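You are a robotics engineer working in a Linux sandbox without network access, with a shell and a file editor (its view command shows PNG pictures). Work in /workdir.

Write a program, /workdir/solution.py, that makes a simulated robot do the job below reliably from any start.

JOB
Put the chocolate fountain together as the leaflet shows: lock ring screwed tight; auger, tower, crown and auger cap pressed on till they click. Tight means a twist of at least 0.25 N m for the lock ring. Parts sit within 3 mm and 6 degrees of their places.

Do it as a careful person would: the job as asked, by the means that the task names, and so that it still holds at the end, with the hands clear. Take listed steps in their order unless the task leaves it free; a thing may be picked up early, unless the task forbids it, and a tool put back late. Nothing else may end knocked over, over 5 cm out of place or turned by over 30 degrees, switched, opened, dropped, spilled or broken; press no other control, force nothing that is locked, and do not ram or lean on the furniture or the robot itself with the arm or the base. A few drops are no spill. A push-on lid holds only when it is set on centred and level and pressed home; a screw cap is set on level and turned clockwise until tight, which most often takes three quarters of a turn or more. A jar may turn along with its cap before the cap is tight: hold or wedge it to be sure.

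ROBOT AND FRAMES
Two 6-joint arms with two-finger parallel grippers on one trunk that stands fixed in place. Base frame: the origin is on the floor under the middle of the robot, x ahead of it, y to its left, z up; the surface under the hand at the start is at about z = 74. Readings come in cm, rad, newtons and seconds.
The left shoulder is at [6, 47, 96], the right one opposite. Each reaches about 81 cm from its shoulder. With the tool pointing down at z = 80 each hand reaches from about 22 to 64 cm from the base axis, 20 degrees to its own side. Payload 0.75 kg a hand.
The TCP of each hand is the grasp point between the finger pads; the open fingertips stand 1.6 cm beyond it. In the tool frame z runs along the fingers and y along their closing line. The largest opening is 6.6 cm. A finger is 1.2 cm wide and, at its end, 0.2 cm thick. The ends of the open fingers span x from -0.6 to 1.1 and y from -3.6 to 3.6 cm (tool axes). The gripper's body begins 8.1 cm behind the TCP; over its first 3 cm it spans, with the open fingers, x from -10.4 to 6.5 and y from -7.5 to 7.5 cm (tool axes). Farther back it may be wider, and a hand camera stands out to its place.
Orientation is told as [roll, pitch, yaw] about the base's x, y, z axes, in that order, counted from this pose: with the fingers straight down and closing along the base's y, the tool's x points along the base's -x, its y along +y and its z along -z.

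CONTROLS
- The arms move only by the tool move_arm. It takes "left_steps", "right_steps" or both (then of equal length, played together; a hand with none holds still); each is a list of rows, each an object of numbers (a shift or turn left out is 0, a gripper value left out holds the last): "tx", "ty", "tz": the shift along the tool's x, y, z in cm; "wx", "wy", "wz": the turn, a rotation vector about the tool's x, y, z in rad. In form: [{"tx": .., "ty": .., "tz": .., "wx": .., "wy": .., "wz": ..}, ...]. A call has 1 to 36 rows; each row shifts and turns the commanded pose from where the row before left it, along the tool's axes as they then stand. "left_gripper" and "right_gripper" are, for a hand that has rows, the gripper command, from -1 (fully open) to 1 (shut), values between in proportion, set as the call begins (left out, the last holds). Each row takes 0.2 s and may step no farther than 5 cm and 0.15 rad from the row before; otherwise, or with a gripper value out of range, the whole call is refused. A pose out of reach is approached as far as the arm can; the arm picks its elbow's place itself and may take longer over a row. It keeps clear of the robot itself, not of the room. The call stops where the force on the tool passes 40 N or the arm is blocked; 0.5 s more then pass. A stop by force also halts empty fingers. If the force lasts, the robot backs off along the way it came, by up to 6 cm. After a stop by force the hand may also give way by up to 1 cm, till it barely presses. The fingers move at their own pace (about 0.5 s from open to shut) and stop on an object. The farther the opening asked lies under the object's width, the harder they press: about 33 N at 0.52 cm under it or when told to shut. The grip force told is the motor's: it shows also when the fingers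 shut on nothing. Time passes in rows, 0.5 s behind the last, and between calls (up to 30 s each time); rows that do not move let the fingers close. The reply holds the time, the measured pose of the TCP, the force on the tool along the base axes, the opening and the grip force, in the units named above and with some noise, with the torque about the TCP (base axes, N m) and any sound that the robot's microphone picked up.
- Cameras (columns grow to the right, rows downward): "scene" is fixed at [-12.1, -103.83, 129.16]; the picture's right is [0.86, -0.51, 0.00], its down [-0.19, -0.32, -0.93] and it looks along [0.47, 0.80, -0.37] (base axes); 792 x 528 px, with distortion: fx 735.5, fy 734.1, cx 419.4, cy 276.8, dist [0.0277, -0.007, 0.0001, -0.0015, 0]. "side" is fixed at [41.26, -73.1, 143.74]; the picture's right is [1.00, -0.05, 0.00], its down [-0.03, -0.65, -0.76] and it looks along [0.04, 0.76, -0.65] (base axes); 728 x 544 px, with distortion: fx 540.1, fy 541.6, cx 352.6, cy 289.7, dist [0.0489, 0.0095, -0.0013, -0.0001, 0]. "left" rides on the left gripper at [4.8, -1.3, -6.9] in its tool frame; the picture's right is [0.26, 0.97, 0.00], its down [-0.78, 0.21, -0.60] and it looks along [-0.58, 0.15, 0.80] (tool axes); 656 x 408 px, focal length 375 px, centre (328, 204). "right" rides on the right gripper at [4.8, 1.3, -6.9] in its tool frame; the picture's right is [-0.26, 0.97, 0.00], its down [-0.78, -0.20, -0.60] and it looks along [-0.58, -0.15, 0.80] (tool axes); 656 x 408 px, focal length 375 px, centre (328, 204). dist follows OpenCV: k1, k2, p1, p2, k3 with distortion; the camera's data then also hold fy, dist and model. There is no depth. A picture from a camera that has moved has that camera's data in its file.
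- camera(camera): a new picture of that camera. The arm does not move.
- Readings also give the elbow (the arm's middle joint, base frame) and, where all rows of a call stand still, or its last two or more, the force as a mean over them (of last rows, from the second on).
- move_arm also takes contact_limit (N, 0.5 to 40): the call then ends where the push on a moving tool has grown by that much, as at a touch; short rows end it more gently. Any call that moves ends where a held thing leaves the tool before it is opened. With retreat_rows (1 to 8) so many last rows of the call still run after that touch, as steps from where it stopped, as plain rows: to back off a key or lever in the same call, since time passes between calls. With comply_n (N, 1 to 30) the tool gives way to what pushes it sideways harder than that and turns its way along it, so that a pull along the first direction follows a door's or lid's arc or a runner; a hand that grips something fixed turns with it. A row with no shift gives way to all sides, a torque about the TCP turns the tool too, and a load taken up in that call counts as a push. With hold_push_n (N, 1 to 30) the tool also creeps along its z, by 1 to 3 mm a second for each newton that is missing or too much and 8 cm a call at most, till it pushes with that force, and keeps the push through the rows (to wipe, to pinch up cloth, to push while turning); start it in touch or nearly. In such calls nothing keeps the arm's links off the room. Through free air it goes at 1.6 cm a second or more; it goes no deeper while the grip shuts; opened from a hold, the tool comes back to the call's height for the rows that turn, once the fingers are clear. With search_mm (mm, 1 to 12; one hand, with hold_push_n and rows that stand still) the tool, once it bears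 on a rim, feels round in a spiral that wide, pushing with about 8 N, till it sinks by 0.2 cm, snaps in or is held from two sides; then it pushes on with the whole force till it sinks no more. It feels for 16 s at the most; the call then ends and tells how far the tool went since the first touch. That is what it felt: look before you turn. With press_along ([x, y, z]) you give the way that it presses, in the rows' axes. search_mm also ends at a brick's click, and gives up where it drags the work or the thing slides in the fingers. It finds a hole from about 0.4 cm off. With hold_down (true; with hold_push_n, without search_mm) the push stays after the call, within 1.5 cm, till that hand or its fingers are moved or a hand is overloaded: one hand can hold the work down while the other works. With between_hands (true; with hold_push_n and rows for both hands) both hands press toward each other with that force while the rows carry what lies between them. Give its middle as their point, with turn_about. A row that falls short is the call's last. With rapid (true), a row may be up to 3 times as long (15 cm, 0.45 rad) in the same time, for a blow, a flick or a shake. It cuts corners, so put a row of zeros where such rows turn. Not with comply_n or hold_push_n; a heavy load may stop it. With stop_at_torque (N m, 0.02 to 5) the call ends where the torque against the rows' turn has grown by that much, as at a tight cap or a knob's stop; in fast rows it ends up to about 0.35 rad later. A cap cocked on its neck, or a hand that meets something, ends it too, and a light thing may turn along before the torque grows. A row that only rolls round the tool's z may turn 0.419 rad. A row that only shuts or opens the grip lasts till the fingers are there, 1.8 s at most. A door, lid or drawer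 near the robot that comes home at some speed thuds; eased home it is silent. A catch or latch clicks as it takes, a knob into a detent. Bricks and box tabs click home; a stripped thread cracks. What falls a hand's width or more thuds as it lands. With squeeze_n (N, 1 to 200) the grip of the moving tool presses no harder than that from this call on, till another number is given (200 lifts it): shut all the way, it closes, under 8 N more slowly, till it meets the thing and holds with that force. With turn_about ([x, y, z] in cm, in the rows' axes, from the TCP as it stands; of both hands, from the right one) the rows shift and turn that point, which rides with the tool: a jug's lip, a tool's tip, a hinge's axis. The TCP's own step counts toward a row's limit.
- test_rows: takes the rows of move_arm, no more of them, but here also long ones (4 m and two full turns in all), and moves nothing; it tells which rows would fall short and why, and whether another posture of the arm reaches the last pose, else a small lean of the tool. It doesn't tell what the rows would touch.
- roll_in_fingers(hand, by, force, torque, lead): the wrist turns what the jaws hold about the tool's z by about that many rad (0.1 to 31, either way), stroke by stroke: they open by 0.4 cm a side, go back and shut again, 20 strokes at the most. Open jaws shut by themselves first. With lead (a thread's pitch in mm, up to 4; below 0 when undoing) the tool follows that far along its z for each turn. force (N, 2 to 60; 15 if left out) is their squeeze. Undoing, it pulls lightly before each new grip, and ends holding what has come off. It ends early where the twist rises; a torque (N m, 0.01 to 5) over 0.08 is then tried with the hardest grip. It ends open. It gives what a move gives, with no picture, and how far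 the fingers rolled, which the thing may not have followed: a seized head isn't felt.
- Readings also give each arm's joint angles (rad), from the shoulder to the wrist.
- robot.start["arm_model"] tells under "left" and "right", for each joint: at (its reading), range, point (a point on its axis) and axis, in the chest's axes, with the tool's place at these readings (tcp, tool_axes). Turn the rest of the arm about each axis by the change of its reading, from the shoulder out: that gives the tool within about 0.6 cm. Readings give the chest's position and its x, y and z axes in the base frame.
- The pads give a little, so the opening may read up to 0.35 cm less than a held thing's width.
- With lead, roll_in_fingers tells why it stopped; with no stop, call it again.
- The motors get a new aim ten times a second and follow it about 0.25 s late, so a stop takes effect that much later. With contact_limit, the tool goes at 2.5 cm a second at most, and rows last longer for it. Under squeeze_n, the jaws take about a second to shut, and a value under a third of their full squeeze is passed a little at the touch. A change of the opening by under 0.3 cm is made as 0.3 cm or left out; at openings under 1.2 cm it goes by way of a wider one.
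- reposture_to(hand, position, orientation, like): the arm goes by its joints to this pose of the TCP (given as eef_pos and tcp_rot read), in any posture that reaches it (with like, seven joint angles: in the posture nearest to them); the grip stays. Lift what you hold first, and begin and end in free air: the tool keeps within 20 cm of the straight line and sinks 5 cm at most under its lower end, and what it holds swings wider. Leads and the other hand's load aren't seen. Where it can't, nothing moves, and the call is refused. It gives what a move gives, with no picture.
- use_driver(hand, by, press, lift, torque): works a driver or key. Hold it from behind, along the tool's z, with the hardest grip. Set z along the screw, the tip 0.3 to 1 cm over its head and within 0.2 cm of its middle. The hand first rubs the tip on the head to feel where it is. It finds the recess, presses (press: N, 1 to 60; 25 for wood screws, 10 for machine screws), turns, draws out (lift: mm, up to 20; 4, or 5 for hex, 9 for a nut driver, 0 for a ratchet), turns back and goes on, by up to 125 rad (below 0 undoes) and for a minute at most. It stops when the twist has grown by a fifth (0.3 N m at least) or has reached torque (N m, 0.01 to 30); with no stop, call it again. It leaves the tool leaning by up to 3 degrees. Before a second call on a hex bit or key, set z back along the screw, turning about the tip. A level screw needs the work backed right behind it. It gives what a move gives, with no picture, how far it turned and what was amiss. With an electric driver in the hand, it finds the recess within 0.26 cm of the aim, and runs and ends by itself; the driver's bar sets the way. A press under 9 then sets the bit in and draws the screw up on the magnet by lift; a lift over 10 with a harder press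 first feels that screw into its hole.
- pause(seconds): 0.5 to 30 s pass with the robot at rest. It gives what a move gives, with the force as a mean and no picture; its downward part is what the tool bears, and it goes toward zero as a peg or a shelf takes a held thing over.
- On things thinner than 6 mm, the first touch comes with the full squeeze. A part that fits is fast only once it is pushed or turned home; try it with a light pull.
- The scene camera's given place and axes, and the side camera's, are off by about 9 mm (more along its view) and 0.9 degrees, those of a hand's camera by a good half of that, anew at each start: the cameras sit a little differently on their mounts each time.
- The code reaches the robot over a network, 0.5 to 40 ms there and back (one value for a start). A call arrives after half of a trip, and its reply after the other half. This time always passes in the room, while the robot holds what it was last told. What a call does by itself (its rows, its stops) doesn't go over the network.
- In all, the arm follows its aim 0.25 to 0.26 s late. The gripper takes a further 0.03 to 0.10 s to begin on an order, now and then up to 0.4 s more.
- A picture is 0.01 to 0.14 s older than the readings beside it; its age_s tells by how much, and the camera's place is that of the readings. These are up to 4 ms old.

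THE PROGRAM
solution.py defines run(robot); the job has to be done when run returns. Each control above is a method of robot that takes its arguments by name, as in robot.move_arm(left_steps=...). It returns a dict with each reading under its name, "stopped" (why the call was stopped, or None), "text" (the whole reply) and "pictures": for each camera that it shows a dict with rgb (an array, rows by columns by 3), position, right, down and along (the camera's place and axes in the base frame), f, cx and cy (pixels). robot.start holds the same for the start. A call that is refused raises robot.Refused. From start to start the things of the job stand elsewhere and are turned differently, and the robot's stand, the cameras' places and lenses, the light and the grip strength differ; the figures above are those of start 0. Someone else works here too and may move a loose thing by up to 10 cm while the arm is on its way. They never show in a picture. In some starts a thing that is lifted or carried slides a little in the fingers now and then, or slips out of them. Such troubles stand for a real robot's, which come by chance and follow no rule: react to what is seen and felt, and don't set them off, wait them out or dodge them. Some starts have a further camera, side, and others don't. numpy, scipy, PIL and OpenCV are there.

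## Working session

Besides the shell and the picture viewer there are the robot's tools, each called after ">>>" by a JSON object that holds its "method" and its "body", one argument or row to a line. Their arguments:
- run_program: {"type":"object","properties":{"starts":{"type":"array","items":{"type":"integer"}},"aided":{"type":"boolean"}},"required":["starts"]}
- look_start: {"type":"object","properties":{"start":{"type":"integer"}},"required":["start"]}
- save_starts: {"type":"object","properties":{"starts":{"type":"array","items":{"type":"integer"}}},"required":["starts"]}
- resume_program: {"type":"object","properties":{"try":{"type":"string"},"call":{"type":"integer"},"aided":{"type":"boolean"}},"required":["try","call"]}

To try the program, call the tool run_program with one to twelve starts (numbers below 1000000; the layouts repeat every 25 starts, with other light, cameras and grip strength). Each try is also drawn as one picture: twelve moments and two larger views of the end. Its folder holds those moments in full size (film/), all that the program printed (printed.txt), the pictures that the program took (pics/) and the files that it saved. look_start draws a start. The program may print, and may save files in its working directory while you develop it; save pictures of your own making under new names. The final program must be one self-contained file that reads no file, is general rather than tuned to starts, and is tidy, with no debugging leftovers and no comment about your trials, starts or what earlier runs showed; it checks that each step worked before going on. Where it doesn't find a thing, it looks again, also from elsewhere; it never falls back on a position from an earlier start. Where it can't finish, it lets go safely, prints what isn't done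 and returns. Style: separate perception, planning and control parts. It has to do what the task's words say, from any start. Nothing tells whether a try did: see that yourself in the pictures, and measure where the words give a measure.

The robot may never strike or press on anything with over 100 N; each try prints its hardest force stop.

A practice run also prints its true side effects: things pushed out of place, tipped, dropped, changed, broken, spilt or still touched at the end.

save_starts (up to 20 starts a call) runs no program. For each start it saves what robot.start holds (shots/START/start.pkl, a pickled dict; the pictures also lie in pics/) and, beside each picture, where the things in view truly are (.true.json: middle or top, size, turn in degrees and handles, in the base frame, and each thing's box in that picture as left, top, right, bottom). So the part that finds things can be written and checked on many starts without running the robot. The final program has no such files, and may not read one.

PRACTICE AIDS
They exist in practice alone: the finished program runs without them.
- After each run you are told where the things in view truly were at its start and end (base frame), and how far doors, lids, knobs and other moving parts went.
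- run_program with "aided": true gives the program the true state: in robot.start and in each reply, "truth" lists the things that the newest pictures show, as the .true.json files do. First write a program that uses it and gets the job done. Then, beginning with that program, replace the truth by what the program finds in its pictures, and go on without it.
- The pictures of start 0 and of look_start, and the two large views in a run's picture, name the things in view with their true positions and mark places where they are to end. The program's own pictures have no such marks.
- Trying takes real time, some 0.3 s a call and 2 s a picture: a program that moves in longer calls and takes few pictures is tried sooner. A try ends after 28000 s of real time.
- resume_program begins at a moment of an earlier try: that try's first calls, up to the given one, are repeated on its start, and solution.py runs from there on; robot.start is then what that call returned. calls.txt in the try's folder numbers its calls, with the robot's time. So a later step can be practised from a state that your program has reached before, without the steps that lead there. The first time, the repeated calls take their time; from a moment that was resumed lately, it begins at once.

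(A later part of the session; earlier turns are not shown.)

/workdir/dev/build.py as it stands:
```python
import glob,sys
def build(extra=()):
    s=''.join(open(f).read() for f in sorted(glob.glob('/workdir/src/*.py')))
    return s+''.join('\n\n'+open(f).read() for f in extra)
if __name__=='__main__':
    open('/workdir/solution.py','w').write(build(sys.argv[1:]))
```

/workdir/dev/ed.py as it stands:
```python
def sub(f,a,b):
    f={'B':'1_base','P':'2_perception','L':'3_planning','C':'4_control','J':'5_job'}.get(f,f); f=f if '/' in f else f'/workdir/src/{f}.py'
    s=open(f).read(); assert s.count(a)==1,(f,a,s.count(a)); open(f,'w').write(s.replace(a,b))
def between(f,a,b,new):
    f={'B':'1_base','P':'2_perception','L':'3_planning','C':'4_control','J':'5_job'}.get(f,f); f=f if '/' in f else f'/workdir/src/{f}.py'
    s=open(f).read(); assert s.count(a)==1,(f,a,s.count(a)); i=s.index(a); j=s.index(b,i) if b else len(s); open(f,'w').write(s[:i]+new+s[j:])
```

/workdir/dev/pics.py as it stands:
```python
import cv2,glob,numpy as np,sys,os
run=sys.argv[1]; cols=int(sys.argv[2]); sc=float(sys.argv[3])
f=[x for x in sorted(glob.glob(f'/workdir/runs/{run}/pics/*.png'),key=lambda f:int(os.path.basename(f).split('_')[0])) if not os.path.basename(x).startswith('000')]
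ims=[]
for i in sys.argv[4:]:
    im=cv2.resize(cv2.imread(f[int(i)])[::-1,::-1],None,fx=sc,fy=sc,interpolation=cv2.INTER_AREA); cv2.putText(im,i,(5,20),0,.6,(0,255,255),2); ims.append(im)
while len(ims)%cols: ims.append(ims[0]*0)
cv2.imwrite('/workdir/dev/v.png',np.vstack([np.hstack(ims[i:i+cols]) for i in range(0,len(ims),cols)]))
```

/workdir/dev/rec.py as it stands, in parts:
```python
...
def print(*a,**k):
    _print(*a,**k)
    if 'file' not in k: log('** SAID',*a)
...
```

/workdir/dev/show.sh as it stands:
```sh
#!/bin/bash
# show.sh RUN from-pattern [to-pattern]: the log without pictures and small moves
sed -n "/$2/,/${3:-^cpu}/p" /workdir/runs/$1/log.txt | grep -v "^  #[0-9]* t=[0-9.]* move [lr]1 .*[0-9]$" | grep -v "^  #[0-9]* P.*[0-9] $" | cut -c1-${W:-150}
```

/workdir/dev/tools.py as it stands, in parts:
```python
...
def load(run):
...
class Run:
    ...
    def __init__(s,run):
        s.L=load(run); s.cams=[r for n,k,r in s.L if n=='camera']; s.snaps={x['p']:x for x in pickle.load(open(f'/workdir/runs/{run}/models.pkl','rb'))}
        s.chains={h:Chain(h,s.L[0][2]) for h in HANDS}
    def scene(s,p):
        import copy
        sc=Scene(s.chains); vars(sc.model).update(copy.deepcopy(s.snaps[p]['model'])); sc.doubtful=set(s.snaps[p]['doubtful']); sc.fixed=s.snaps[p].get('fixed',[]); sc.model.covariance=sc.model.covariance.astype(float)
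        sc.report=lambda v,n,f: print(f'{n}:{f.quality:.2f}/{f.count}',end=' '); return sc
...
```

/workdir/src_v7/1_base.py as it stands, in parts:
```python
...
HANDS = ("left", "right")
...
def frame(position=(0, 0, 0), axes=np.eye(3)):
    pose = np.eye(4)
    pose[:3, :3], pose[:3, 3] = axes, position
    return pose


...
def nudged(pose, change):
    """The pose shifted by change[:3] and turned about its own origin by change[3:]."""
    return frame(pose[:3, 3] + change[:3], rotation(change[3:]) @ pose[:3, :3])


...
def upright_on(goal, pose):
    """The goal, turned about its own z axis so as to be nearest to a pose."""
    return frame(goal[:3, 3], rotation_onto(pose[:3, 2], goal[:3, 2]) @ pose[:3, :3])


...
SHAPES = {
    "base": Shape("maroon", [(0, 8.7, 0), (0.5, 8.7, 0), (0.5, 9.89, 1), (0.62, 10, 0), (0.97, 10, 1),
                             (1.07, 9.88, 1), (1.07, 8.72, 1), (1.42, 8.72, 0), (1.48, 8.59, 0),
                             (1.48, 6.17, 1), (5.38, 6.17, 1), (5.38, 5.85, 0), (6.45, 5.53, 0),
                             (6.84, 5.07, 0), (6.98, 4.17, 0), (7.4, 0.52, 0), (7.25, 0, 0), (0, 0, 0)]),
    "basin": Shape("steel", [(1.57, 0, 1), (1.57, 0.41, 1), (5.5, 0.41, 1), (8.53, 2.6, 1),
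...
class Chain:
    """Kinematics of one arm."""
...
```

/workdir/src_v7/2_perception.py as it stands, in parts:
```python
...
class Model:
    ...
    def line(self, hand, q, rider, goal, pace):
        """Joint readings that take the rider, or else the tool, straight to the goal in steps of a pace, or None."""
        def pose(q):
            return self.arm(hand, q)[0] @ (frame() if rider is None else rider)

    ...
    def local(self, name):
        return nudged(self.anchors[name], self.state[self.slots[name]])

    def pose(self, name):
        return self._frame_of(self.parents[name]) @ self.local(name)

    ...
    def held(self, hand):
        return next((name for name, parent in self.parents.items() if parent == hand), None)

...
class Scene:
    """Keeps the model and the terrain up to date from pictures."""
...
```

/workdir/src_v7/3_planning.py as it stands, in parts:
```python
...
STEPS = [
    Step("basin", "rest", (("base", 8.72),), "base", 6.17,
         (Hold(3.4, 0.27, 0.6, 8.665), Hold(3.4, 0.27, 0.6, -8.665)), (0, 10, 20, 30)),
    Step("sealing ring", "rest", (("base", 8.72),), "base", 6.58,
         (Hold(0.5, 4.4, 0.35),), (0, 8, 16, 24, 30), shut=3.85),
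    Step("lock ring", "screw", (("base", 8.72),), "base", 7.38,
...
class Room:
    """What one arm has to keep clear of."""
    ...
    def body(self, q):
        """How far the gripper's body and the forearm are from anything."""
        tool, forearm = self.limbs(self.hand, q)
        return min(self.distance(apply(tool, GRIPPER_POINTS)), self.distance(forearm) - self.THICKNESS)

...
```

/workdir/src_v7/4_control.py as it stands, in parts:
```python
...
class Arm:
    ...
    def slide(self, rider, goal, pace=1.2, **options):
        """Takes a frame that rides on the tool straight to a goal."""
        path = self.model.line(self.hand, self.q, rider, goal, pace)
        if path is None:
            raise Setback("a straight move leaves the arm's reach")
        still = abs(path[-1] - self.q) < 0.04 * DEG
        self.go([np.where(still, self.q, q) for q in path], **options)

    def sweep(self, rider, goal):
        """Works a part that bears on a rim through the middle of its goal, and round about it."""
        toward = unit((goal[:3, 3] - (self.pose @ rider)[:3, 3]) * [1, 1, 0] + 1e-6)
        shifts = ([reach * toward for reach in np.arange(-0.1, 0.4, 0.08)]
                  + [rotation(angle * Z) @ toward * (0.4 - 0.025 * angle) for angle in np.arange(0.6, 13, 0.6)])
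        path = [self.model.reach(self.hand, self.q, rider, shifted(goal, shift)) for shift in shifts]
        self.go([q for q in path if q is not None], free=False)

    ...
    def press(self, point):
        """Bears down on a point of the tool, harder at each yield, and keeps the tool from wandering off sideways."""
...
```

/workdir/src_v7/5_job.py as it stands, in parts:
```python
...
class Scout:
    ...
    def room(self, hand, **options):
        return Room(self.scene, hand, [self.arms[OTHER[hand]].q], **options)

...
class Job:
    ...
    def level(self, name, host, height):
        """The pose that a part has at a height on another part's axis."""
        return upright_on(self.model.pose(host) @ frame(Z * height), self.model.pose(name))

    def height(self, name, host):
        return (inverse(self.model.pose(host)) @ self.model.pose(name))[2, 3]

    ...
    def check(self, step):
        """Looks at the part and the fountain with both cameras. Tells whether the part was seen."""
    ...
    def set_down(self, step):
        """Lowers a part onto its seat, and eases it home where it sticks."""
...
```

View /workdir/dev/v.png

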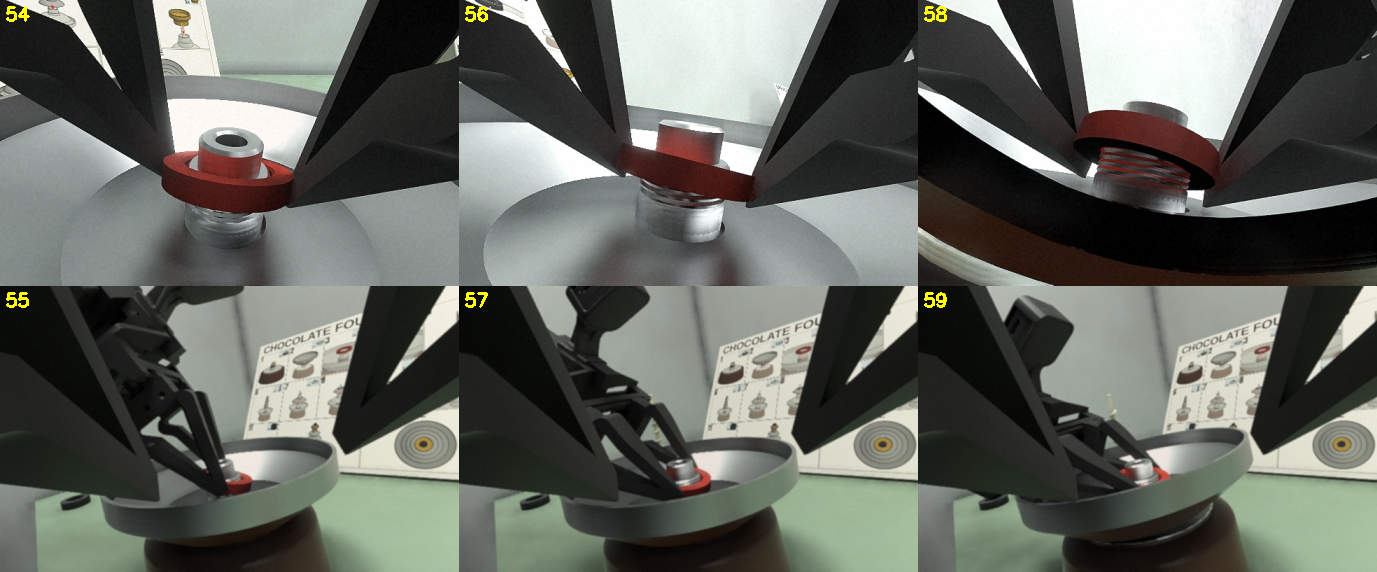

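```bash
cd /workdir/dev; cat tools.py | head -60; cat > piv.py <<'E'
import sys,glob,pickle,re
import numpy as np
from build import build
exec(build())
rows=[]
for d in sorted(glob.glob('../runs/02[78]_*')+glob.glob('../runs/033_*')+glob.glob('../runs/041_*')):
    try: snaps=pickle.load(open(d+'/models.pkl','rb'))
    except Exception as e: print(d,e); continue
    cur=None
    for s in snaps:
        m=s['model']; held=[n for n,p in m['parents'].items() if p in HANDS]
        if held and s['names'] and 'base' in s['names']:
            n=held[0]; i=list(SHAPES).index(n); loc=nudged(m['anchors'][n],m['state'][46+6*i:52+6*i])
            tilt=np.degrees(np.arctan2(-loc[0,2],-loc[2,2]))
            if cur is None or cur[1]!=n: cur=[d[8:],n,[]]; rows.append(cur)
            cur[2].append(tilt)
        elif not held: cur=None
for d,n,t in rows:
    t=np.array(t)
    if len(t)>6 and np.ptp(t[4:])>7: print(d,n,np.round(t[4::2]).astype(int))
print(len(rows))
E
python piv.py
```

```text
import sys; sys.path.insert(0,'/workdir/dev')
from build import build
exec(compile(build(),'/workdir/dev/_sol.py','exec')); open('/workdir/dev/_sol.py','w').write(build())
import pickle,time
np.set_printoptions(linewidth=200,suppress=True,precision=2)
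TN={'fountain base':'base','fountain basin':'basin','fountain tower':'tower','fountain crown':'crown','auger block':'block'}
def truths(truth):
    w={}
    for t in truth:
        n=TN.get(t['name'],t['name'])
        if n in SHAPES:
            y,ti=np.radians([t['yaw'],t['tilt']]); a=np.array([np.cos(y)*np.sin(ti),np.sin(y)*np.sin(ti),np.cos(ti)])
            w[n]=frame(np.array(t['centre'])-a*t['size'][2]/2,rotation_onto(Z,a))
    return w
def rpose(r,h): return frame(r[h+'_eef_pos'],Rotation.from_euler('xyz',r[h+'_tcp_rot']).as_matrix()@DOWNWARD)
def rq(chains,r): return {h:chains[h].refined(np.delete(r[h+'_joint angles'],2),rpose(r,h)) for h in HANDS}
def overlay(scene,view,rgb,scale=1):
    im=cv2.resize(np.ascontiguousarray(rgb[...,::-1]),None,fx=scale,fy=scale,interpolation=cv2.INTER_CUBIC); free=scene.unblocked(view)
    m=cv2.resize(np.uint8(~free),None,fx=scale,fy=scale,interpolation=0)>0; im[m]=im[m]*[1,.8,.8]+[0,0,25]
    for n in scene.model.parents:
        if n=='block': continue
        pts=next(scene.tracer(view,n,free)(scene.model.sight(view.hand,n)[0]))[1]
        for u,v in pixels(pts): cv2.circle(im,(int(round((u+.5)*scale-.5)),int(round((v+.5)*scale-.5))),1 if scale>1 else 0,(255,0,255),-1)
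    return im[::-1,::-1].copy()
def grid(ims,cols,out='/workdir/dev/v.png',scale=1):
    ims=[cv2.resize(i,None,fx=scale,fy=scale,interpolation=cv2.INTER_AREA) for i in ims]
    while len(ims)%cols: ims.append(ims[0]*0)
    cv2.imwrite(out,np.vstack([np.hstack(ims[i:i+cols]) for i in range(0,len(ims),cols)]))
def classes(rgb):
    c=Image(rgb).colours; im=np.zeros_like(rgb)+np.uint8([90,0,90])
    for k,col in(('steel',(200,200,200)),('black',(0,0,0)),('table',(0,160,0)),('maroon',(0,0,120)),('gold',(0,200,255)),('red',(0,0,255))): im[c[k]]=col
    return im[::-1,::-1].copy()
import glob,json,os
def load(run):
    L=pickle.load(open(f'/workdir/runs/{run}/log.pkl','rb'))
    files=sorted(glob.glob(f'/workdir/runs/{run}/pics/*.png'),key=lambda f:int(os.path.basename(f).split('_')[0]))
    first=[f for f in files if os.path.basename(f).startswith('000_')]; files=[f for f in files if f not in first]
    files=files[len(files)-sum(n=='camera' and not isinstance(r,str) for n,k,r in L):]
    for name,kw,r in L:
        if name=='start':
            for c,p in r.get('pictures',{}).items():
                if c in HANDS: p['file']=f'/workdir/runs/{run}/pics/000_{c}.png'
        if name=='camera' and not isinstance(r,str) and files: r['pictures'][kw['camera']]['file']=files.pop(0)
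    return L
def rgb_of(p): return cv2.imread(p['file'])[...,::-1].copy()
class Replay:
    """serves the recorded replies in order"""
    class Refused(Exception): pass
    class End(BaseException): pass
    def __init__(s,run,until=10**9):
        s.L=load(run); s.i=0; s.p=-1; s.until=until; s.start=s.fill(s.L[0][2])
    def fill(s,r):
        r=dict(r); r['pictures']={c:dict(p,rgb=rgb_of(p)) if 'file' in p else p for c,p in r.get('pictures',{}).items()}; return r
    def __getattr__(s,name):
        def g(**kw):
            s.i+=1
            if s.i>=len(s.L) or s.i>s.until: raise s.End()
            n,k,r=s.L[s.i]
            if n!=name: print('replay differs at',s.i,n,name); raise s.End()
            if isinstance(r,str): raise s.Refused(r)
027_start12 small tier [49 51 50 50 62 63]
027_start25 large tier [55 56 53 55 59 66]
027_start8 small tier [50 50 50 50 50 57 58]
028_start30 tower [-75 -75 -75 -75 -75 -75 -76 -80 -83 -84 -86 -86 -85]
028_start31 sealing ring [21 24 25 25 27 30 30]
028_start34 small tier [42 41 40 40 44 50]
028_start35 medium tier [49 49 50 50 56 63]
028_start38 medium tier [49 49 50 49 56 67 71]
028_start52 medium tier [50 48 48 48 54 57]
033_start51 auger [62 63 61 60 60 62 66 66 67 67]
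033_start51 medium tier [49 49 49 49 56 63]
033_start53 medium tier [55 55 56 56 62 64]
033_start54 lock ring [35 35 35 35 42 46]
033_start54 small tier [45 45 45 45 54]
033_start56 sealing ring [27 23 26 28 28 31 33]
033_start56 small tier [60 50 52 51 51]
033_start57 sealing ring [29 29 31 30 36 42 42]
033_start57 large tier [54 56 54 55 54 54 56 61 67]
033_start58 sealing ring [14 15 15 17 20 26 26]
033_start58 small tier [54 50 50 50 53 61]
033_start59 crown [40 40 40 40 44]
033_start60 medium tier [49 49 49 49 56 63]
033_start60 small tier [30 30 30 30 43]
033_start61 sealing ring [22 22 22 24 26 33 34]
033_start62 tower [65 65 65 65 65 66 61 59 59 59 59 59]
041_start63 large tier [54 54 53 55 62]
041_start64 medium tier [49 49 50 50 57 61]
041_start64 small tier [40 40 40 40 47 54]
041_start75 medium tier [50 50 50 50 58 58]
041_start75 small tier [47 46 45 45 51 54]
041_start77 sealing ring [23 23 23 25 28 36 36]
041_start77 small tier [50 50 50 50 61]
041_start78 medium tier [54 53 53 54 61 63]
041_start79 lock ring [35 35 35 35 42 45]
041_start79 small tier [53 45 45 45 55]
041_start80 sealing ring [14 14 17 16 28 45 63 62 62]
041_start81 large tier [60 60 57 59 60 57 60 62 66 67 69 71 72 72 72 72 72]
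418
```

```bash
cd /workdir/dev; cat > piv.py <<'E'
from tools import *
rows=[]
for d in sorted(glob.glob('../runs/028_*')+glob.glob('../runs/033_*')+glob.glob('../runs/041_*')):
    snaps=pickle.load(open(d+'/models.pkl','rb'))
    st=pickle.load(open(d+'/state_basin.pkl','rb'))
    chains={h:Chain(h,st['start']) for h in HANDS}; scene=Scene(chains); scene.terrain.heights=st['heights'].astype(float); m=scene.model
    cur=None
    for s in snaps:
        vars(m).update(s['model']); held=[n for n,p in m.parents.items() if p in HANDS]
        if held and s['names'] and 'base' in s['names']:
            n=held[0]; h=m.parents[n]
            if s['hand']==h: continue
            step=next(x for x in STEPS if x.name==n)
            if np.hypot(*(m.pose(n)-m.pose('base'))[:2,3])>2: continue
            seat=upright_on(m.pose(step.host)@frame(Z*(step.seat-.2)),m.pose(n)); room=Room(scene,h)
            p=m.line(h,m.joints[h],m.local(n),seat,0.5)
            if cur is None or cur[1]!=n: cur=[d[8:],n,[]]; rows.append(cur)
            cur[2].append(min(room.body(q) for q in p[-8:]) if p else -9)
        elif not held: cur=None
for d,n,t in rows:
    if min(t)<0.7: print(d,n,np.array(t))
print(len(rows))
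E
python piv.py
```

```text
028_start29 lock ring [0.5 0.5 0.5 0.5 0.5 0.5]
028_start31 sealing ring [1.2  1.3  1.2  1.2  0.9  0.71 0.32 0.32]
028_start32 sealing ring [0.64 0.64 0.58 0.58 0.41 0.54 0.51]
033_start51 sealing ring [0.42 0.42 0.28 0.36 0.22 0.22 0.22]
033_start51 lock ring [0.54 0.54 0.54 0.54 0.54 0.54]
033_start54 sealing ring [0.5  0.5  0.36 0.36 0.32 0.4  0.3  0.3 ]
033_start54 lock ring [0.63 0.63 0.63 0.63 0.63 0.51 0.14]
033_start56 sealing ring [1.4  1.4  1.4  1.4  0.41 0.45 0.4  0.5 ]
033_start57 sealing ring [0.64 0.72 0.64 0.64 0.41 0.2  0.1  0.1 ]
033_start58 sealing ring [2.25 2.28 2.34 2.25 1.88 1.6  0.71 0.61]
033_start61 sealing ring [1.5 1.5 1.4 1.4 1.  0.8 0.4 0.4]
041_start76 lock ring [0.57 0.57 0.57 0.57 0.57 0.5 ]
041_start77 sealing ring [1.3 1.3 1.2 1.2 0.8 0.5 0.1 0.1]
041_start78 tower [1.1 1.1 1.1 1.1 1.1 1.1 1.1 1.1 1.1 0.5]
041_start79 sealing ring [1.2 1.3 1.2 1.2 1.  0.7 0.6 0.6]
041_start79 lock ring [0.57 0.57 0.57 0.57 0.5  0.5  0.2 ]
041_start80 sealing ring [2.25 2.25 2.28 2.28 2.06 0.42 0.   0.   0.   0.  ]
041_start80 large tier [1.4  1.1  1.1  1.4  1.1  0.54 1.  ]
041_start81 sealing ring [1.1  1.1  1.1  1.1  0.7  0.85 0.51 0.51]
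041_start81 large tier [1.4 1.4 1.4 1.4 1.4 1.3 1.3 1.3 1.4 1.4 1.4 1.1 0.2 0.3 0.2 0.1 0.2 0.2 0.2]
041_start82 sealing ring [0.5  0.58 0.36 0.36 0.22 0.28 0.2 ]
351
```

```bash
cd /workdir/dev; python - <<'E'
from ed import *
between('J','    def set_down(self, step):','    def press(self, step, point):','''    def set_down(self, step):
        """Lowers a part onto its seat, and eases it home where it sticks, as long as the hand has room for that."""
        name, model, arm = step.name, self.model, self.arm
        for attempt in range(4):
            seat, room = self.level(name, step.host, step.seat - 0.2), Room(self.scene, arm.hand)
            if any(room.body(q) < 0.05 for q in model.line(arm.hand, arm.q, model.local(name), seat, 0.5) or []):
                return
            if attempt:
                arm.sweep(model.local(name), self.level(name, step.host, step.seat - 0.3 * attempt))
            arm.slide(model.local(name), seat, pace=0.5, free=False)
            self.check(step)
            if self.height(name, step.host) < step.seat + 0.2:
                return

''')
E
W=170 ./show.sh 041_start76 "mount sealing" "FIXED sealing" | head -70; W=170 ./show.sh 041_start77 "mount sealing" "find sealing"; grep -n -B12 "not seen between" ../runs/041_start77/log.txt | cut -c1-160
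```

```text
== mount sealing ring
== take sealing ring
  #75 t=85.2 repo r0 (27.75 -39.94 105.84) F(5 2 2) T0.08 w 6.59 0.1
  #77 t=87.7 repo l0 (62.23 11.84 88.36) F(-9 6 0) T0.04 w 6.37 0.1
  #78 t=88.5 repo l0 (60.08 12.63 80.98) F(2 -1 1) T-0.02 w 6.37 0.1
  #80 t=90.0 move l4 (61.08 11.85 77.74) F(-10 6 3) T0.01 w 6.37 0.1
  #81 P38 l sealing ring:0.00/266 NOT ['sealing ring']
** SAID sealing ring: the sealing ring is not where it was
== free_hands sealing ring
  #82 t=91.6 move l5 (58.38 13.39 83.05) F(11 -6 -3) T0.00 w 6.37 0.0
== mount sealing ring
== find sealing ring
  #84 t=94.6 repo l0 (49.65 18.64 105.06) F(6 -5 0) T0.10 w 6.37 0.2
sealing ring spotted:0.81/72   #86 t=95.6 move l1 (49.62 18.66 105.07) F(4 -3 -0) T0.09 w 6.37 0.1
  #87 t=97.4 repo l0 (51.73 11.72 88.98) F(11 -8 -0) T-0.03 w 6.37 0.1
  #89 t=99.7 repo l0 (26.80 40.06 106.10) F(5 -3 2) T0.02 w 6.37 0.2
  #90 t=101.8 repo r0 (51.13 -6.68 87.96) F(-7 -6 0) T0.13 w 6.59 0.1
  #92 t=103.9 repo r0 (27.75 -39.97 105.80) F(5 2 2) T-0.08 w 6.59 0.0
  #94 t=106.8 repo l0 (50.76 12.47 87.80) F(-6 6 0) T-0.07 w 6.37 0.0
== take sealing ring
  #96 t=108.5 repo l0 (58.83 6.58 79.76) F(-7 6 3) T-0.02 w 6.37 0.1
  #98 t=109.7 move l3 (60.82 5.49 77.34) F(-9 8 4) T-0.02 w 6.37 0.0
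  #100 t=111.0 move l3 (62.22 4.57 75.39) F(-11 9 4) T0.01 w 6.37 0.1
    settled True (0.03 0.01 -0.10) (0.2 0.4) q (39 67 48 -16 25 27)
    took left tilt 44 cost 5.6
== bring sealing ring
  #104 t=114.7 move l5 (62.38 5.15 80.02) F(6 -5 -4) T0.00 w 3.73 2.5
  #105 P46 l sealing ring:0.49/251 NOT ['sealing ring']
  #106 P47 l sealing ring:0.61/64 NOT ['sealing ring']
  #107 P48 l sealing ring:0.55/66 NOT ['sealing ring']
  #108 t=116.4 move l4 (62.60 4.92 75.44) F(-10 10 3) T0.02 w 3.73 2.0
== let_go sealing ring
  #110 t=118.9 move l5 (59.13 7.14 79.72) F(9 -7 -4) T0.01 w 6.43 0.1
** SAID sealing ring: the sealing ring is not seen between the fingers
== free_hands sealing ring
== mount sealing ring
== find sealing ring
  #111 t=121.5 repo l0 (26.85 40.03 106.11) F(5 -3 2) T0.05 w 6.43 0.0
  #112 t=123.7 repo r0 (50.39 -7.52 86.67) F(-7 -5 0) T0.03 w 6.59 0.0
sealing ring spotted:0.78/116   #114 t=126.1 repo r0 (27.73 -40.04 105.81) F(5 3 2) T-0.03 w 6.59 0.1
  #116 t=128.9 repo l0 (51.92 11.77 89.09) F(-9 6 -0) T-0.09 w 6.43 0.1
  #118 t=131.2 repo l0 (26.95 39.99 106.19) F(5 -3 1) T0.08 w 6.43 0.1
  #119 t=133.4 repo r0 (51.56 -6.38 87.97) F(-6 -6 -0) T0.12 w 6.59 0.1
  #121 t=135.7 repo r0 (27.75 -39.97 105.84) F(4 2 2) T-0.06 w 6.59 0.1
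  #123 t=138.5 repo l0 (51.10 12.56 87.82) F(-7 6 0) T-0.06 w 6.43 0.0
== take sealing ring
  #125 t=140.2 repo l0 (59.17 6.87 79.67) F(-7 6 3) T0.00 w 6.43 0.2
  #127 t=141.4 move l3 (60.96 5.72 77.17) F(-9 8 3) T-0.02 w 6.43 0.1
  #129 t=142.7 move l3 (62.58 4.76 75.33) F(-11 8 4) T0.03 w 6.43 0.0
    settled True (-0.05 0.03 -0.12) (0.1 0.4) q (39 67 46 -16 26 27)
    took left tilt 44 cost 5.4
== bring sealing ring
  #134 t=146.9 move l5 (62.75 4.83 80.12) F(12 -10 -5) T0.00 w 3.89 1.8
** SAID sealing ring: the sealing ring sits awkwardly in the fingers
== free_hands sealing ring
  #136 t=148.3 move l3 (62.81 4.79 80.29) F(-8 7 0) T-0.01 w 3.89 1.6
== put_down sealing ring
  #137 t=150.6 repo l0 (49.47 23.88 80.51) F(6 -2 -5) T-0.02 w 3.89 2.0
  #139 t=153.0 move l9 (49.42 24.08 75.39) F(-7 2 5) T-0.01 w 3.89 1.2
== let_go sealing ring
  #141 t=155.7 move l6 (45.91 26.38 79.74) F(4 -3 -6) T0.03 w 6.37 0.1
== mount sealing ring
== take sealing ring
  #142 t=158.5 repo l0 (54.12 20.56 81.78) F(-6 3 3) T-0.03 w 6.37 0.1
  #143 t=160.5 repo l0 (49.29 22.29 81.88) F(-9 5 0) T0.04 w 6.37 0.0
  #145 t=161.7 move l3 (49.54 22.53 78.63) F(-8 4 2) T0.02 w 6.37 0.0
  #147 t=163.0 move l3 (49.62 22.60 76.16) F(-7 4 2) T-0.06 w 6.37 0.0
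    settled True (-0.09 -0.09 -0.12) (0.2 0.0) q (28 47 76 3 61 -29)
    took left tilt 0 cost 3.0
== bring sealing ring
== mount sealing ring
== take sealing ring
  #76 t=86.4 repo r0 (27.91 -40.74 106.09) F(5 2 2) T0.05 w 6.59 0.0
  #78 t=88.8 repo l0 (60.08 30.05 87.82) F(12 -3 -1) T-0.06 w 6.4 0.2
  #79 t=89.7 repo l0 (59.90 29.67 81.90) F(2 -0 2) T0.00 w 6.4 0.0
  #81 t=91.1 move l4 (60.73 29.32 78.69) F(-9 4 2) T0.05 w 6.4 0.1
  #83 t=92.3 move l3 (61.35 29.08 76.16) F(-8 2 2) T0.09 w 6.4 0.1
    settled True (-0.08 -0.07 0.06) (-0.1 0.5) q (19 50 72 -3 41 4)
    took left tilt 16 cost 0.0
== bring sealing ring
  #87 t=96.7 move l5 (61.31 29.22 80.95) F(-1 0 -4) T0.07 w 3.86 0.1
  #88 P40 l sealing ring:0.17/311 NOT ['sealing ring']
  #89 P41 l sealing ring:0.28/258 NOT ['sealing ring']
  #90 P42 l sealing ring:0.44/215 NOT ['sealing ring']
  #91 t=98.5 move l5 (61.59 29.03 76.67) F(-14 5 12) T-0.03 w 3.86 0.0
== let_go sealing ring
  #93 t=102.0 move l6 (59.99 29.57 82.54) F(8 -4 -3) T0.03 w 6.36 0.0
** SAID sealing ring: the sealing ring is not seen between the fingers
== free_hands sealing ring
  #94 t=103.7 move l6 (58.28 30.07 88.28) F(9 -3 -1) T0.06 w 6.36 0.1
== mount sealing ring
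== find sealing ring
286-    settled True (-0.08 -0.07 0.06) (-0.1 0.5) q (19 50 72 -3 41 4)
287-    took left tilt 16 cost 0.0
288-  #86 t=95.2 move l1 (61.31 29.18 75.90) F(4 -2 -0) T0.02 w 3.9 1.4
289-== bring sealing ring
290-  #87 t=96.7 move l5 (61.31 29.22 80.95) F(-1 0 -4) T0.07 w 3.86 0.1
291-  #88 P40 l sealing ring:0.17/311 NOT ['sealing ring']
292-  #89 P41 l sealing ring:0.28/258 NOT ['sealing ring']
293-  #90 P42 l sealing ring:0.44/215 NOT ['sealing ring']
294-  #91 t=98.5 move l5 (61.59 29.03 76.67) F(-14 5 12) T-0.03 w 3.86 0.0
295-== let_go sealing ring
296-  #92 t=100.3 move l1 (61.60 29.07 76.72) F(-3 1 -1) T0.02 w 6.36 0.1
297-  #93 t=102.0 move l6 (59.99 29.57 82.54) F(8 -4 -3) T0.03 w 6.36 0.0
298:** SAID sealing ring: the sealing ring is not seen between the fingers
```

```bash
cd /workdir/dev; python pics.py 041_start76 3 0.7 45 46 57 ; cp v.png v2.png; python pics.py 041_start77 3 0.7 39 40 43; python -c "
import cv2,numpy as np
cv2.imwrite('v.png',np.vstack([cv2.imread('v2.png'),cv2.imread('v.png')]))"; grep -h -A2 "== bring sealing" ../runs/0{27,28,33,41}_*/log.txt | grep -oE "w [0-9.]+ [0-9.]+|sealing ring:[0-9./]+" | paste - - | column -c 200
```

```text
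bash: column: command not found
```

View /workdir/dev/v.png

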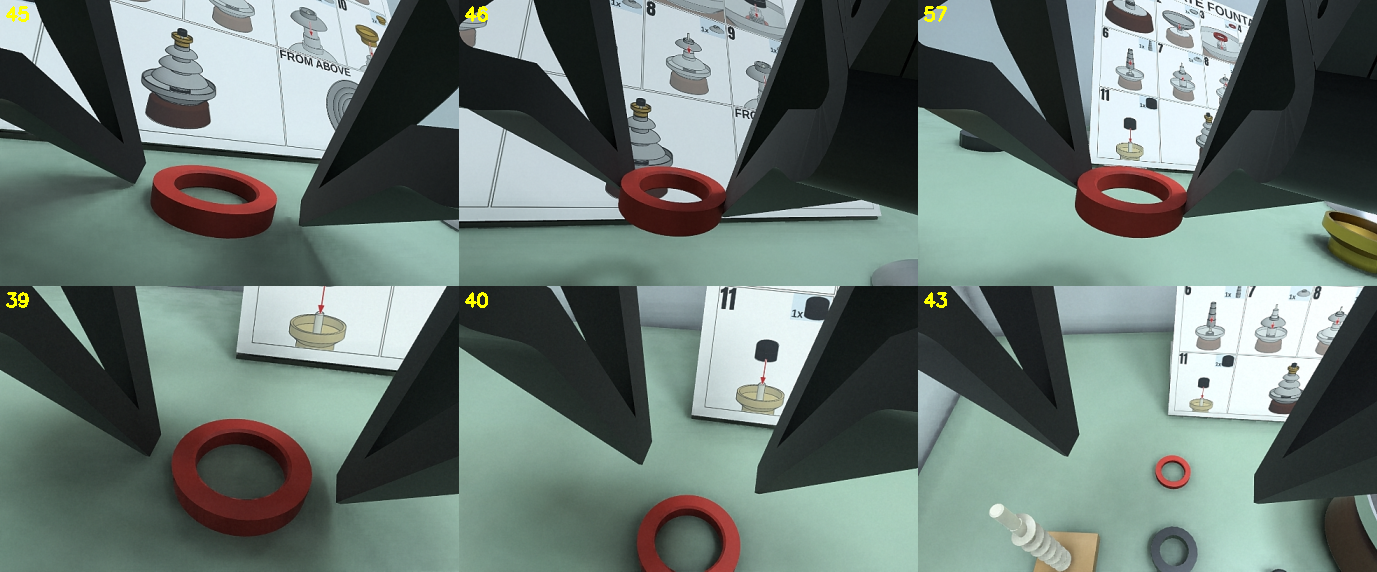

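```bash
cd /workdir/dev; for d in ../runs/0{27,28,33,41}_*; do echo -n "${d:8}: "; grep -h -B1 -A2 "== bring sealing" $d/log.txt | grep -oE "w [0-9.]+ [0-9.]+|P[0-9]+|ring:[0-9./]+" | tr '\n' ' '; echo; done
```

```text
027_start12: w 3.73 1.7 w 3.73 1.6 P45 ring:0.84/312 
027_start25: w 3.81 2.0 w 3.78 1.3 P40 ring:0.92/293 
027_start26: w 3.8 3.6 w 3.8 2.3 P40 ring:0.92/298 
027_start27: w 3.87 1.5 w 3.87 2.2 P40 ring:0.93/287 
027_start28: w 3.83 2.2 w 3.83 2.1 P40 ring:0.76/287 
027_start8: w 3.87 2.4 w 3.87 3.0 P40 ring:0.80/296 
028_start29: w 3.7 1.7 w 3.68 1.6 P40 ring:0.94/326 
028_start30: w 3.87 1.3 w 3.87 1.8 P43 ring:0.89/279 
028_start31: w 3.69 2.3 w 3.69 2.7 P40 ring:0.86/318 
028_start32: w 3.67 2.6 w 3.67 2.9 P40 ring:0.99/307 
028_start34: w 3.76 1.6 w 3.76 2.4 P40 ring:0.82/285 
028_start35: w 3.78 1.1 w 3.88 1.8 P40 ring:0.89/266 
028_start36: w 3.73 2.7 w 3.73 3.0 P40 ring:0.85/272 
028_start38: w 3.72 2.8 w 3.71 2.3 P44 ring:0.83/325 
028_start39: w 3.72 2.4 w 3.72 2.1 P40 ring:0.83/318 
028_start52: w 3.73 2.5 w 3.73 2.0 P40 ring:0.96/340 
033_start50: w 3.82 2.1 w 3.82 2.2 P40 ring:0.91/322 
033_start51: w 3.83 2.4 w 3.8 1.6 P40 ring:0.90/274 
033_start53: w 3.71 2.8 w 3.71 2.8 P46 ring:0.81/338 
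033_start54: w 3.67 2.8 w 3.98 0.0 P40 ring:0.06/301 w 3.69 2.3 w 3.69 2.3 P48 ring:0.98/266 
033_start55: w 3.86 1.8 w 3.89 2.5 P40 ring:0.75/301 
033_start56: w 3.67 2.2 w 3.74 1.9 P40 ring:0.96/306 
033_start57: w 3.92 1.9 w 3.9 2.1 P40 ring:0.95/294 
033_start58: w 3.86 1.6 w 3.86 1.2 P40 ring:0.94/304 
033_start59: w 3.88 1.6 w 3.88 1.9 P40 ring:0.79/313 
033_start60: w 3.72 3.3 w 3.72 3.0 P40 ring:0.93/282 
033_start61: w 3.77 2.1 w 3.74 1.7 P40 ring:0.89/295 
033_start62: w 3.86 1.9 w 3.86 2.3 P45 ring:0.82/270 
041_start63: w 3.92 1.7 w 3.92 1.4 P40 ring:0.85/324 
041_start64: w 3.8 2.7 w 3.78 2.4 P40 ring:0.80/315 
041_start75: w 3.72 3.3 w 3.72 3.1 P40 ring:0.91/327 
041_start76: w 3.75 2.6 w 3.73 2.5 P46 ring:0.49/251 w 3.89 2.3 w 3.89 1.8 P56 ring:0.98/260 w 3.81 2.2 w 3.81 2.3 P61 ring:0.77/284 
041_start77: w 3.9 1.4 w 3.86 0.1 P40 ring:0.17/311 w 3.86 1.1 w 3.86 1.9 P48 ring:0.98/311 
041_start78: w 3.88 2.3 w 3.88 2.2 P40 ring:0.76/316 
041_start79: w 3.88 2.1 w 3.88 1.8 P43 ring:0.98/316 
041_start80: w 3.86 1.9 w 3.86 1.5 P40 ring:0.91/292 
041_start81: w 3.66 2.4 w 3.66 2.8 P40 ring:0.97/319 
041_start82: w 3.8 3.2 w 3.76 3.2 P40 ring:0.91/281 
```

```bash
cd /workdir/dev; for d in ../runs/0{33,41}_*; do echo -n "${d:8}: "; sed -n '/bring sealing/,/let_go sealing ring base/p' $d/log.txt | grep -E "(move|repo) l|sweep|set_down" | tail -12 | sed -E 's/.* ([0-9.]+)\) F\([-0-9]+ [-0-9]+ ([-0-9]+)\).* w ([0-9.]+) ([0-9]+).*/\1:\3\/\4/; s/== //; s/ sealing ring//' | tr '\n' ' '; echo; done
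```

```text
033_start50: 87.24:3.82/2 87.39:3.82/2 85.37:4.05/10 85.11:4.41/32 85.00:4.41/32 84.93:4.41/33 85.10:4.41/33 84.67:4.41/33 sweep 84.01:4.41/33 set_down 82.66:4.41/32 
033_start51: 80.52:3.8/1 89.99:3.8/1 88.67:3.8/1 86.87:3.8/1 86.93:3.8/1 84.93:4.0/8 84.52:4.42/28 84.59:4.42/28 83.41:4.42/27 set_down 82.14:4.42/28 
033_start53: 80.90:3.71/2 91.10:3.71/2 89.08:3.71/3 86.99:3.71/3 84.99:4.07/15 84.43:4.46/32 84.80:4.46/32 84.87:4.46/32 84.88:4.46/31 83.69:4.46/32 set_down 82.36:4.46/32 
033_start54: 90.35:3.69/1 89.13:3.69/2 87.35:3.69/2 87.23:3.69/2 85.27:4.0/1 85.03:4.45/23 85.02:4.45/23 84.54:4.45/23 sweep 84.04:4.45/23 set_down 82.56:4.45/23 
033_start55: 86.05:3.89/2 90.87:3.89/2 89.28:3.89/1 87.09:3.89/1 87.06:3.89/2 85.05:4.3/23 85.02:4.46/32 84.50:4.49/32 sweep 83.79:4.46/32 set_down 82.42:4.46/32 
033_start56: 89.35:3.74/1 87.38:3.74/1 87.12:3.74/1 85.24:4.02/10 85.09:4.41/31 85.03:4.41/32 85.06:4.41/32 84.74:4.41/32 sweep 83.97:4.41/32 set_down 82.61:4.45/32 
033_start57: 90.05:3.9/2 88.61:3.9/1 86.63:3.9/2 86.53:3.9/1 84.56:4.14/8 84.54:4.46/22 84.53:4.46/22 83.93:4.46/22 sweep 83.31:4.46/22 set_down 81.84:4.46/22 
033_start58: 81.05:3.86/1 90.70:3.86/1 89.30:3.86/1 87.31:3.86/1 87.22:3.86/1 85.22:4.06/8 84.83:4.45/25 84.54:4.45/25 sweep 83.89:4.45/26 set_down 82.60:4.45/26 
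033_start59: 90.90:3.88/2 88.77:3.88/2 86.90:3.88/1 84.75:4.1/9 84.61:4.45/25 84.58:4.45/25 84.58:4.45/26 84.15:4.45/32 sweep 83.57:4.45/32 set_down 82.15:4.45/33 
033_start60: 80.67:3.72/3 87.77:3.69/2 88.87:3.69/2 86.96:3.69/2 86.92:3.69/2 85.02:4.05/13 84.81:4.41/23 83.68:4.44/24 set_down 82.38:4.44/23 
033_start61: 80.91:3.74/1 92.00:3.74/2 89.19:3.74/2 86.94:3.74/2 87.03:3.74/1 85.00:4.2/15 85.12:4.49/27 84.47:4.49/27 sweep 83.81:4.49/28 set_down 82.40:4.49/28 
033_start62: 91.15:3.86/2 88.99:3.86/1 86.83:3.86/1 86.78:3.86/1 84.69:4.39/33 84.70:4.43/33 84.71:4.43/33 84.70:4.43/32 84.82:4.43/33 83.76:4.43/33 set_down 82.38:4.43/32 
041_start63: 81.19:3.92/1 96.59:3.92/3 89.46:3.89/1 87.88:3.89/1 85.96:4.09/8 85.60:4.4/20 85.94:4.4/20 84.62:4.4/21 set_down 83.32:4.4/20 
041_start64: 81.02:3.78/2 90.97:3.78/1 89.11:3.78/2 87.19:3.78/2 85.21:4.01/10 84.82:4.43/32 83.77:4.43/33 set_down 82.41:4.43/32 
041_start75: 81.22:3.72/3 88.76:3.72/2 89.19:3.72/2 87.35:3.72/3 87.38:3.72/2 85.35:4.0/12 85.06:4.44/23 84.05:4.44/23 set_down 82.66:4.44/23 
041_start76: 76.16:6.37/0 76.16:6.37/0 76.14:3.81/2 80.98:3.81/2 91.19:3.81/2 89.18:3.81/2 87.18:3.81/2 85.12:4.19/13 85.00:4.48/28 84.14:4.48/28 set_down 82.86:4.48/27 
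041_start77: 76.02:3.86/1 80.99:3.86/1 91.26:3.86/1 89.40:3.86/1 87.36:3.86/1 85.35:4.1/9 85.18:4.45/32 84.69:4.45/32 sweep 84.06:4.45/33 set_down 82.74:4.45/33 
041_start78: 81.01:3.88/2 91.32:3.88/2 89.27:3.88/1 87.02:3.88/2 87.12:3.88/2 87.07:3.88/2 84.95:4.32/19 84.87:4.48/31 85.03:4.48/31 83.79:4.48/31 set_down 82.51:4.48/31 
041_start79: 90.24:3.88/2 89.15:3.88/2 87.51:3.88/1 87.47:3.88/2 85.52:3.98/4 85.10:4.44/28 85.11:4.44/27 84.55:4.44/27 sweep 84.05:4.44/28 set_down 82.61:4.44/28 
041_start80: 84.96:4.17/11 84.84:4.49/28 84.88:4.49/27 84.32:4.49/28 sweep 83.68:4.45/27 set_down 83.22:4.49/28 sweep 82.50:4.33/24 82.49:4.33/23 82.49:4.33/24 
041_start81: 90.98:3.66/2 89.12:3.66/2 87.15:3.66/2 87.03:3.66/1 85.05:4.07/16 84.88:4.44/33 85.03:4.44/32 84.57:4.44/33 sweep 83.85:4.44/33 set_down 82.55:4.44/33 
041_start82: 80.35:3.76/3 90.62:3.76/2 88.59:3.76/2 86.58:3.76/2 86.45:3.76/2 84.52:4.1/14 84.29:4.45/32 84.26:4.45/33 84.34:4.45/33 83.29:4.45/33 set_down 81.98:4.45/33 
```

```bash
cd /workdir/dev; awk '/find large tier/{p=1} /FIXED large/{p=0} p' ../runs/041_start81/log.txt | sed -n '/== thread/,$p' | grep -vE " (move|repo) " | sed 's/large tier/L/g; s/sealing ring/seal/; s/lock ring/lock/; s/yaw.*//' | cut -c1-150 | head -64; cat err.py
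```

```text
== thread L tower 5.41
== watch left 0.7794589281652522
  #419 P171 r (disturbed) L:0.83/265 
  #420 P172 l basin:0.86/196 (disturbed) L:0.80/148 tower:0.77/265 lock:0.67/52 auger:1.00/31 
    > L mid(0.09 -0.03 26.06) foot(0.09 -0.01) lean(0.0 -0.8) TRUE(0.0 0.0 26.0) tilt 1 
    settled True (-0.01 0.08 -0.00) (-0.5 0.7) q (54 30 69 -2 19 -3)
  #422 P173 r (disturbed) L:0.82/265 
  #424 P174 r L:0.83/265 
  #426 P175 r L:0.85/250 
  #428 P176 r L:0.70/207 tower:1.00/55 
  #430 P177 r L:0.76/189 tower:1.00/148 
  #432 P178 r L:0.73/192 tower:1.00/145 
  #433 P179 r L:0.74/192 tower:1.00/145 
  #434 P180 l basin:0.88/173 (disturbed) L:0.84/100 tower:0.89/97 lock:0.60/52 auger:1.00/31 
    > L mid(-0.10 -0.04 14.62) foot(-0.15 -0.07) lean(1.7 1.3) TRUE(-0.1 0.0 14.5) tilt 2 
    settled True (0.01 0.10 0.20) (0.2 -0.2) q (54 38 78 -9 3 3)
  #438 P181 r (disturbed) L:0.76/143 (disturbed) tower:1.00/135 
  #439 P182 l (disturbed) basin:0.83/174 (disturbed) L:0.76/104 tower:0.91/89 lock:0.71/52 auger:1.00/31 
    > L mid(0.25 -0.09 14.19) foot(0.28 -0.09) lean(-0.8 0.1) TRUE(-0.2 0.2 14.2) tilt 0 
== sweep
  #441 P183 r (disturbed) L:0.78/141 (disturbed) tower:1.00/136 
  #442 P184 l (disturbed) basin:0.85/172 (disturbed) L:0.85/103 tower:0.87/87 lock:0.79/53 auger:1.00/31 
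    > L mid(0.10 0.17 14.31) foot(0.10 0.18) lean(-0.1 -0.2) TRUE(-0.1 0.3 14.3) tilt 0 
    settled False (0.04 0.23 -0.08) (-0.2 -0.2) q (54 38 78 -11 2 7)
  #448 P185 r (disturbed) L:0.77/143 (disturbed) tower:0.99/136 
  #449 P186 r L:0.77/143 tower:1.00/139 
  #450 P187 l (disturbed) basin:0.87/181 (disturbed) L:0.71/104 tower:0.89/87 lock:0.85/53 auger:0.97/32 
    > L mid(0.18 0.03 14.62) foot(0.19 0.03) lean(-0.3 0.1) TRUE(-0.2 0.3 14.7) tilt 0 
    settled True (-0.02 -0.04 -0.07) (-0.1 0.4) q (54 38 78 -8 1 3)
  #454 P188 r (disturbed) L:0.74/141 tower:1.00/136 
  #455 P189 l basin:0.85/165 (disturbed) L:0.93/96 tower:0.91/87 lock:0.85/52 auger:0.97/32 
    > L mid(-0.01 0.34 14.33) foot(-0.01 0.33) lean(0.0 0.6) TRUE(-0.1 0.3 14.2) tilt 1 
== sweep
  #457 P190 r (disturbed) L:0.79/121 tower:1.00/140 
  #458 P191 l basin:0.90/144 (disturbed) L:0.82/89 tower:0.86/97 lock:0.77/53 auger:1.00/31 
    > L mid(-0.05 -0.01 13.57) foot(-0.14 -0.10) lean(2.8 3.2) TRUE(0.0 -0.1 13.5) tilt 4 
== set_down L
  #460 P192 r (disturbed) L:0.71/105 (disturbed) tower:1.00/147 
  #461 P193 l (disturbed) basin:0.88/124 (disturbed) L:0.63/83 tower:0.85/109 auger:1.00/31 
    > L mid(-0.40 0.41 11.27) foot(-0.43 0.39) lean(1.0 0.4) TRUE(0.1 0.1 10.8) tilt 0 
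== sweep
  #464 P194 r (disturbed) L:0.81/99 (disturbed) tower:0.99/144 
  #465 P195 l (disturbed) basin:0.87/121 (disturbed) L:0.65/84 tower:0.81/109 auger:1.00/31 
    > L mid(-0.51 0.52 11.33) foot(-0.55 0.50) lean(1.3 0.5) TRUE(0.1 0.1 10.8) tilt 0 
== sweep
  #468 P196 r (disturbed) L:0.86/76 (disturbed) tower:0.99/144 
  #469 P197 l (disturbed) basin:0.79/117 (disturbed) L:0.67/82 tower:0.74/113 auger:0.97/32 
    > L mid(-0.20 0.47 11.25) foot(-0.24 0.42) lean(1.3 1.4) TRUE(0.2 0.1 10.8) tilt 1 
== sweep
  #472 P198 r (disturbed) L:0.58/69 (disturbed) tower:0.96/123 
  #473 P199 l (disturbed) basin:0.64/94 (disturbed) L:0.62/60 (disturbed) tower:0.57/98 auger:1.00/31 
    > L mid(-0.33 0.62 11.53) foot(-0.29 0.57) lean(-1.2 1.4) TRUE(-0.2 -0.2 11.0) tilt 0 
== thread L tower 5.41
== watch left 0.6949683633642952
  #475 P200 r L:0.40/42 (disturbed) tower:0.97/108 NOT ['L']
  #476 P201 l (disturbed) basin:0.83/99 L:0.75/65 (disturbed) tower:0.94/97 auger:0.97/40 
    > L mid(-0.43 0.15 11.50) foot(-0.41 0.09) lean(-0.9 1.8) TRUE(-0.2 -0.2 11.0) tilt 0 
    settled False (0.12 -0.45 -0.03) (-0.0 0.3) q (53 44 85 -9 -25 4)
  #481 P202 r L:0.41/46 tower:0.94/109 NOT ['L']
  #482 P203 r L:0.39/130 tower:0.93/107 NOT ['L']
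  #483 P204 l (disturbed) basin:0.85/126 (disturbed) L:0.86/65 tower:0.91/94 lock:0.86/49 auger:0.97/39 
    > L mid(-0.47 -0.24 13.84) foot(-0.52 -0.17) lean(1.7 -2.0) TRUE(-0.3 -0.2 13.7) tilt 3 
    settled False (-0.03 -0.17 -0.13) (0.1 0.2) q (54 40 85 -6 -21 -1)
  #489 P205 r L:0.63/46 (disturbed) tower:0.97/124 NOT ['L']
import sys,re,numpy as np
n=0
for f in sys.argv[1:]:
    L=open(f+'/log.txt').read().split('\n')
    for i,l in enumerate(L):
        m=re.search(r'> (.*) mid\((.*?)\).*TRUE\((.*?)\)',l)
        if m:
            n+=1; e=np.array(m[2].split(),float)-np.array(m[3].split(),float)
            if np.linalg.norm(e)>.35:
                g=lambda s:' '.join(re.findall(r' P\d+ \w|(?:\(disturbed\) )?'+m[1]+r':[\d./]+',s))
                print(f[-2:],m[1],e.round(1),g(L[i-2]),g(L[i-1]))
print(n)
```

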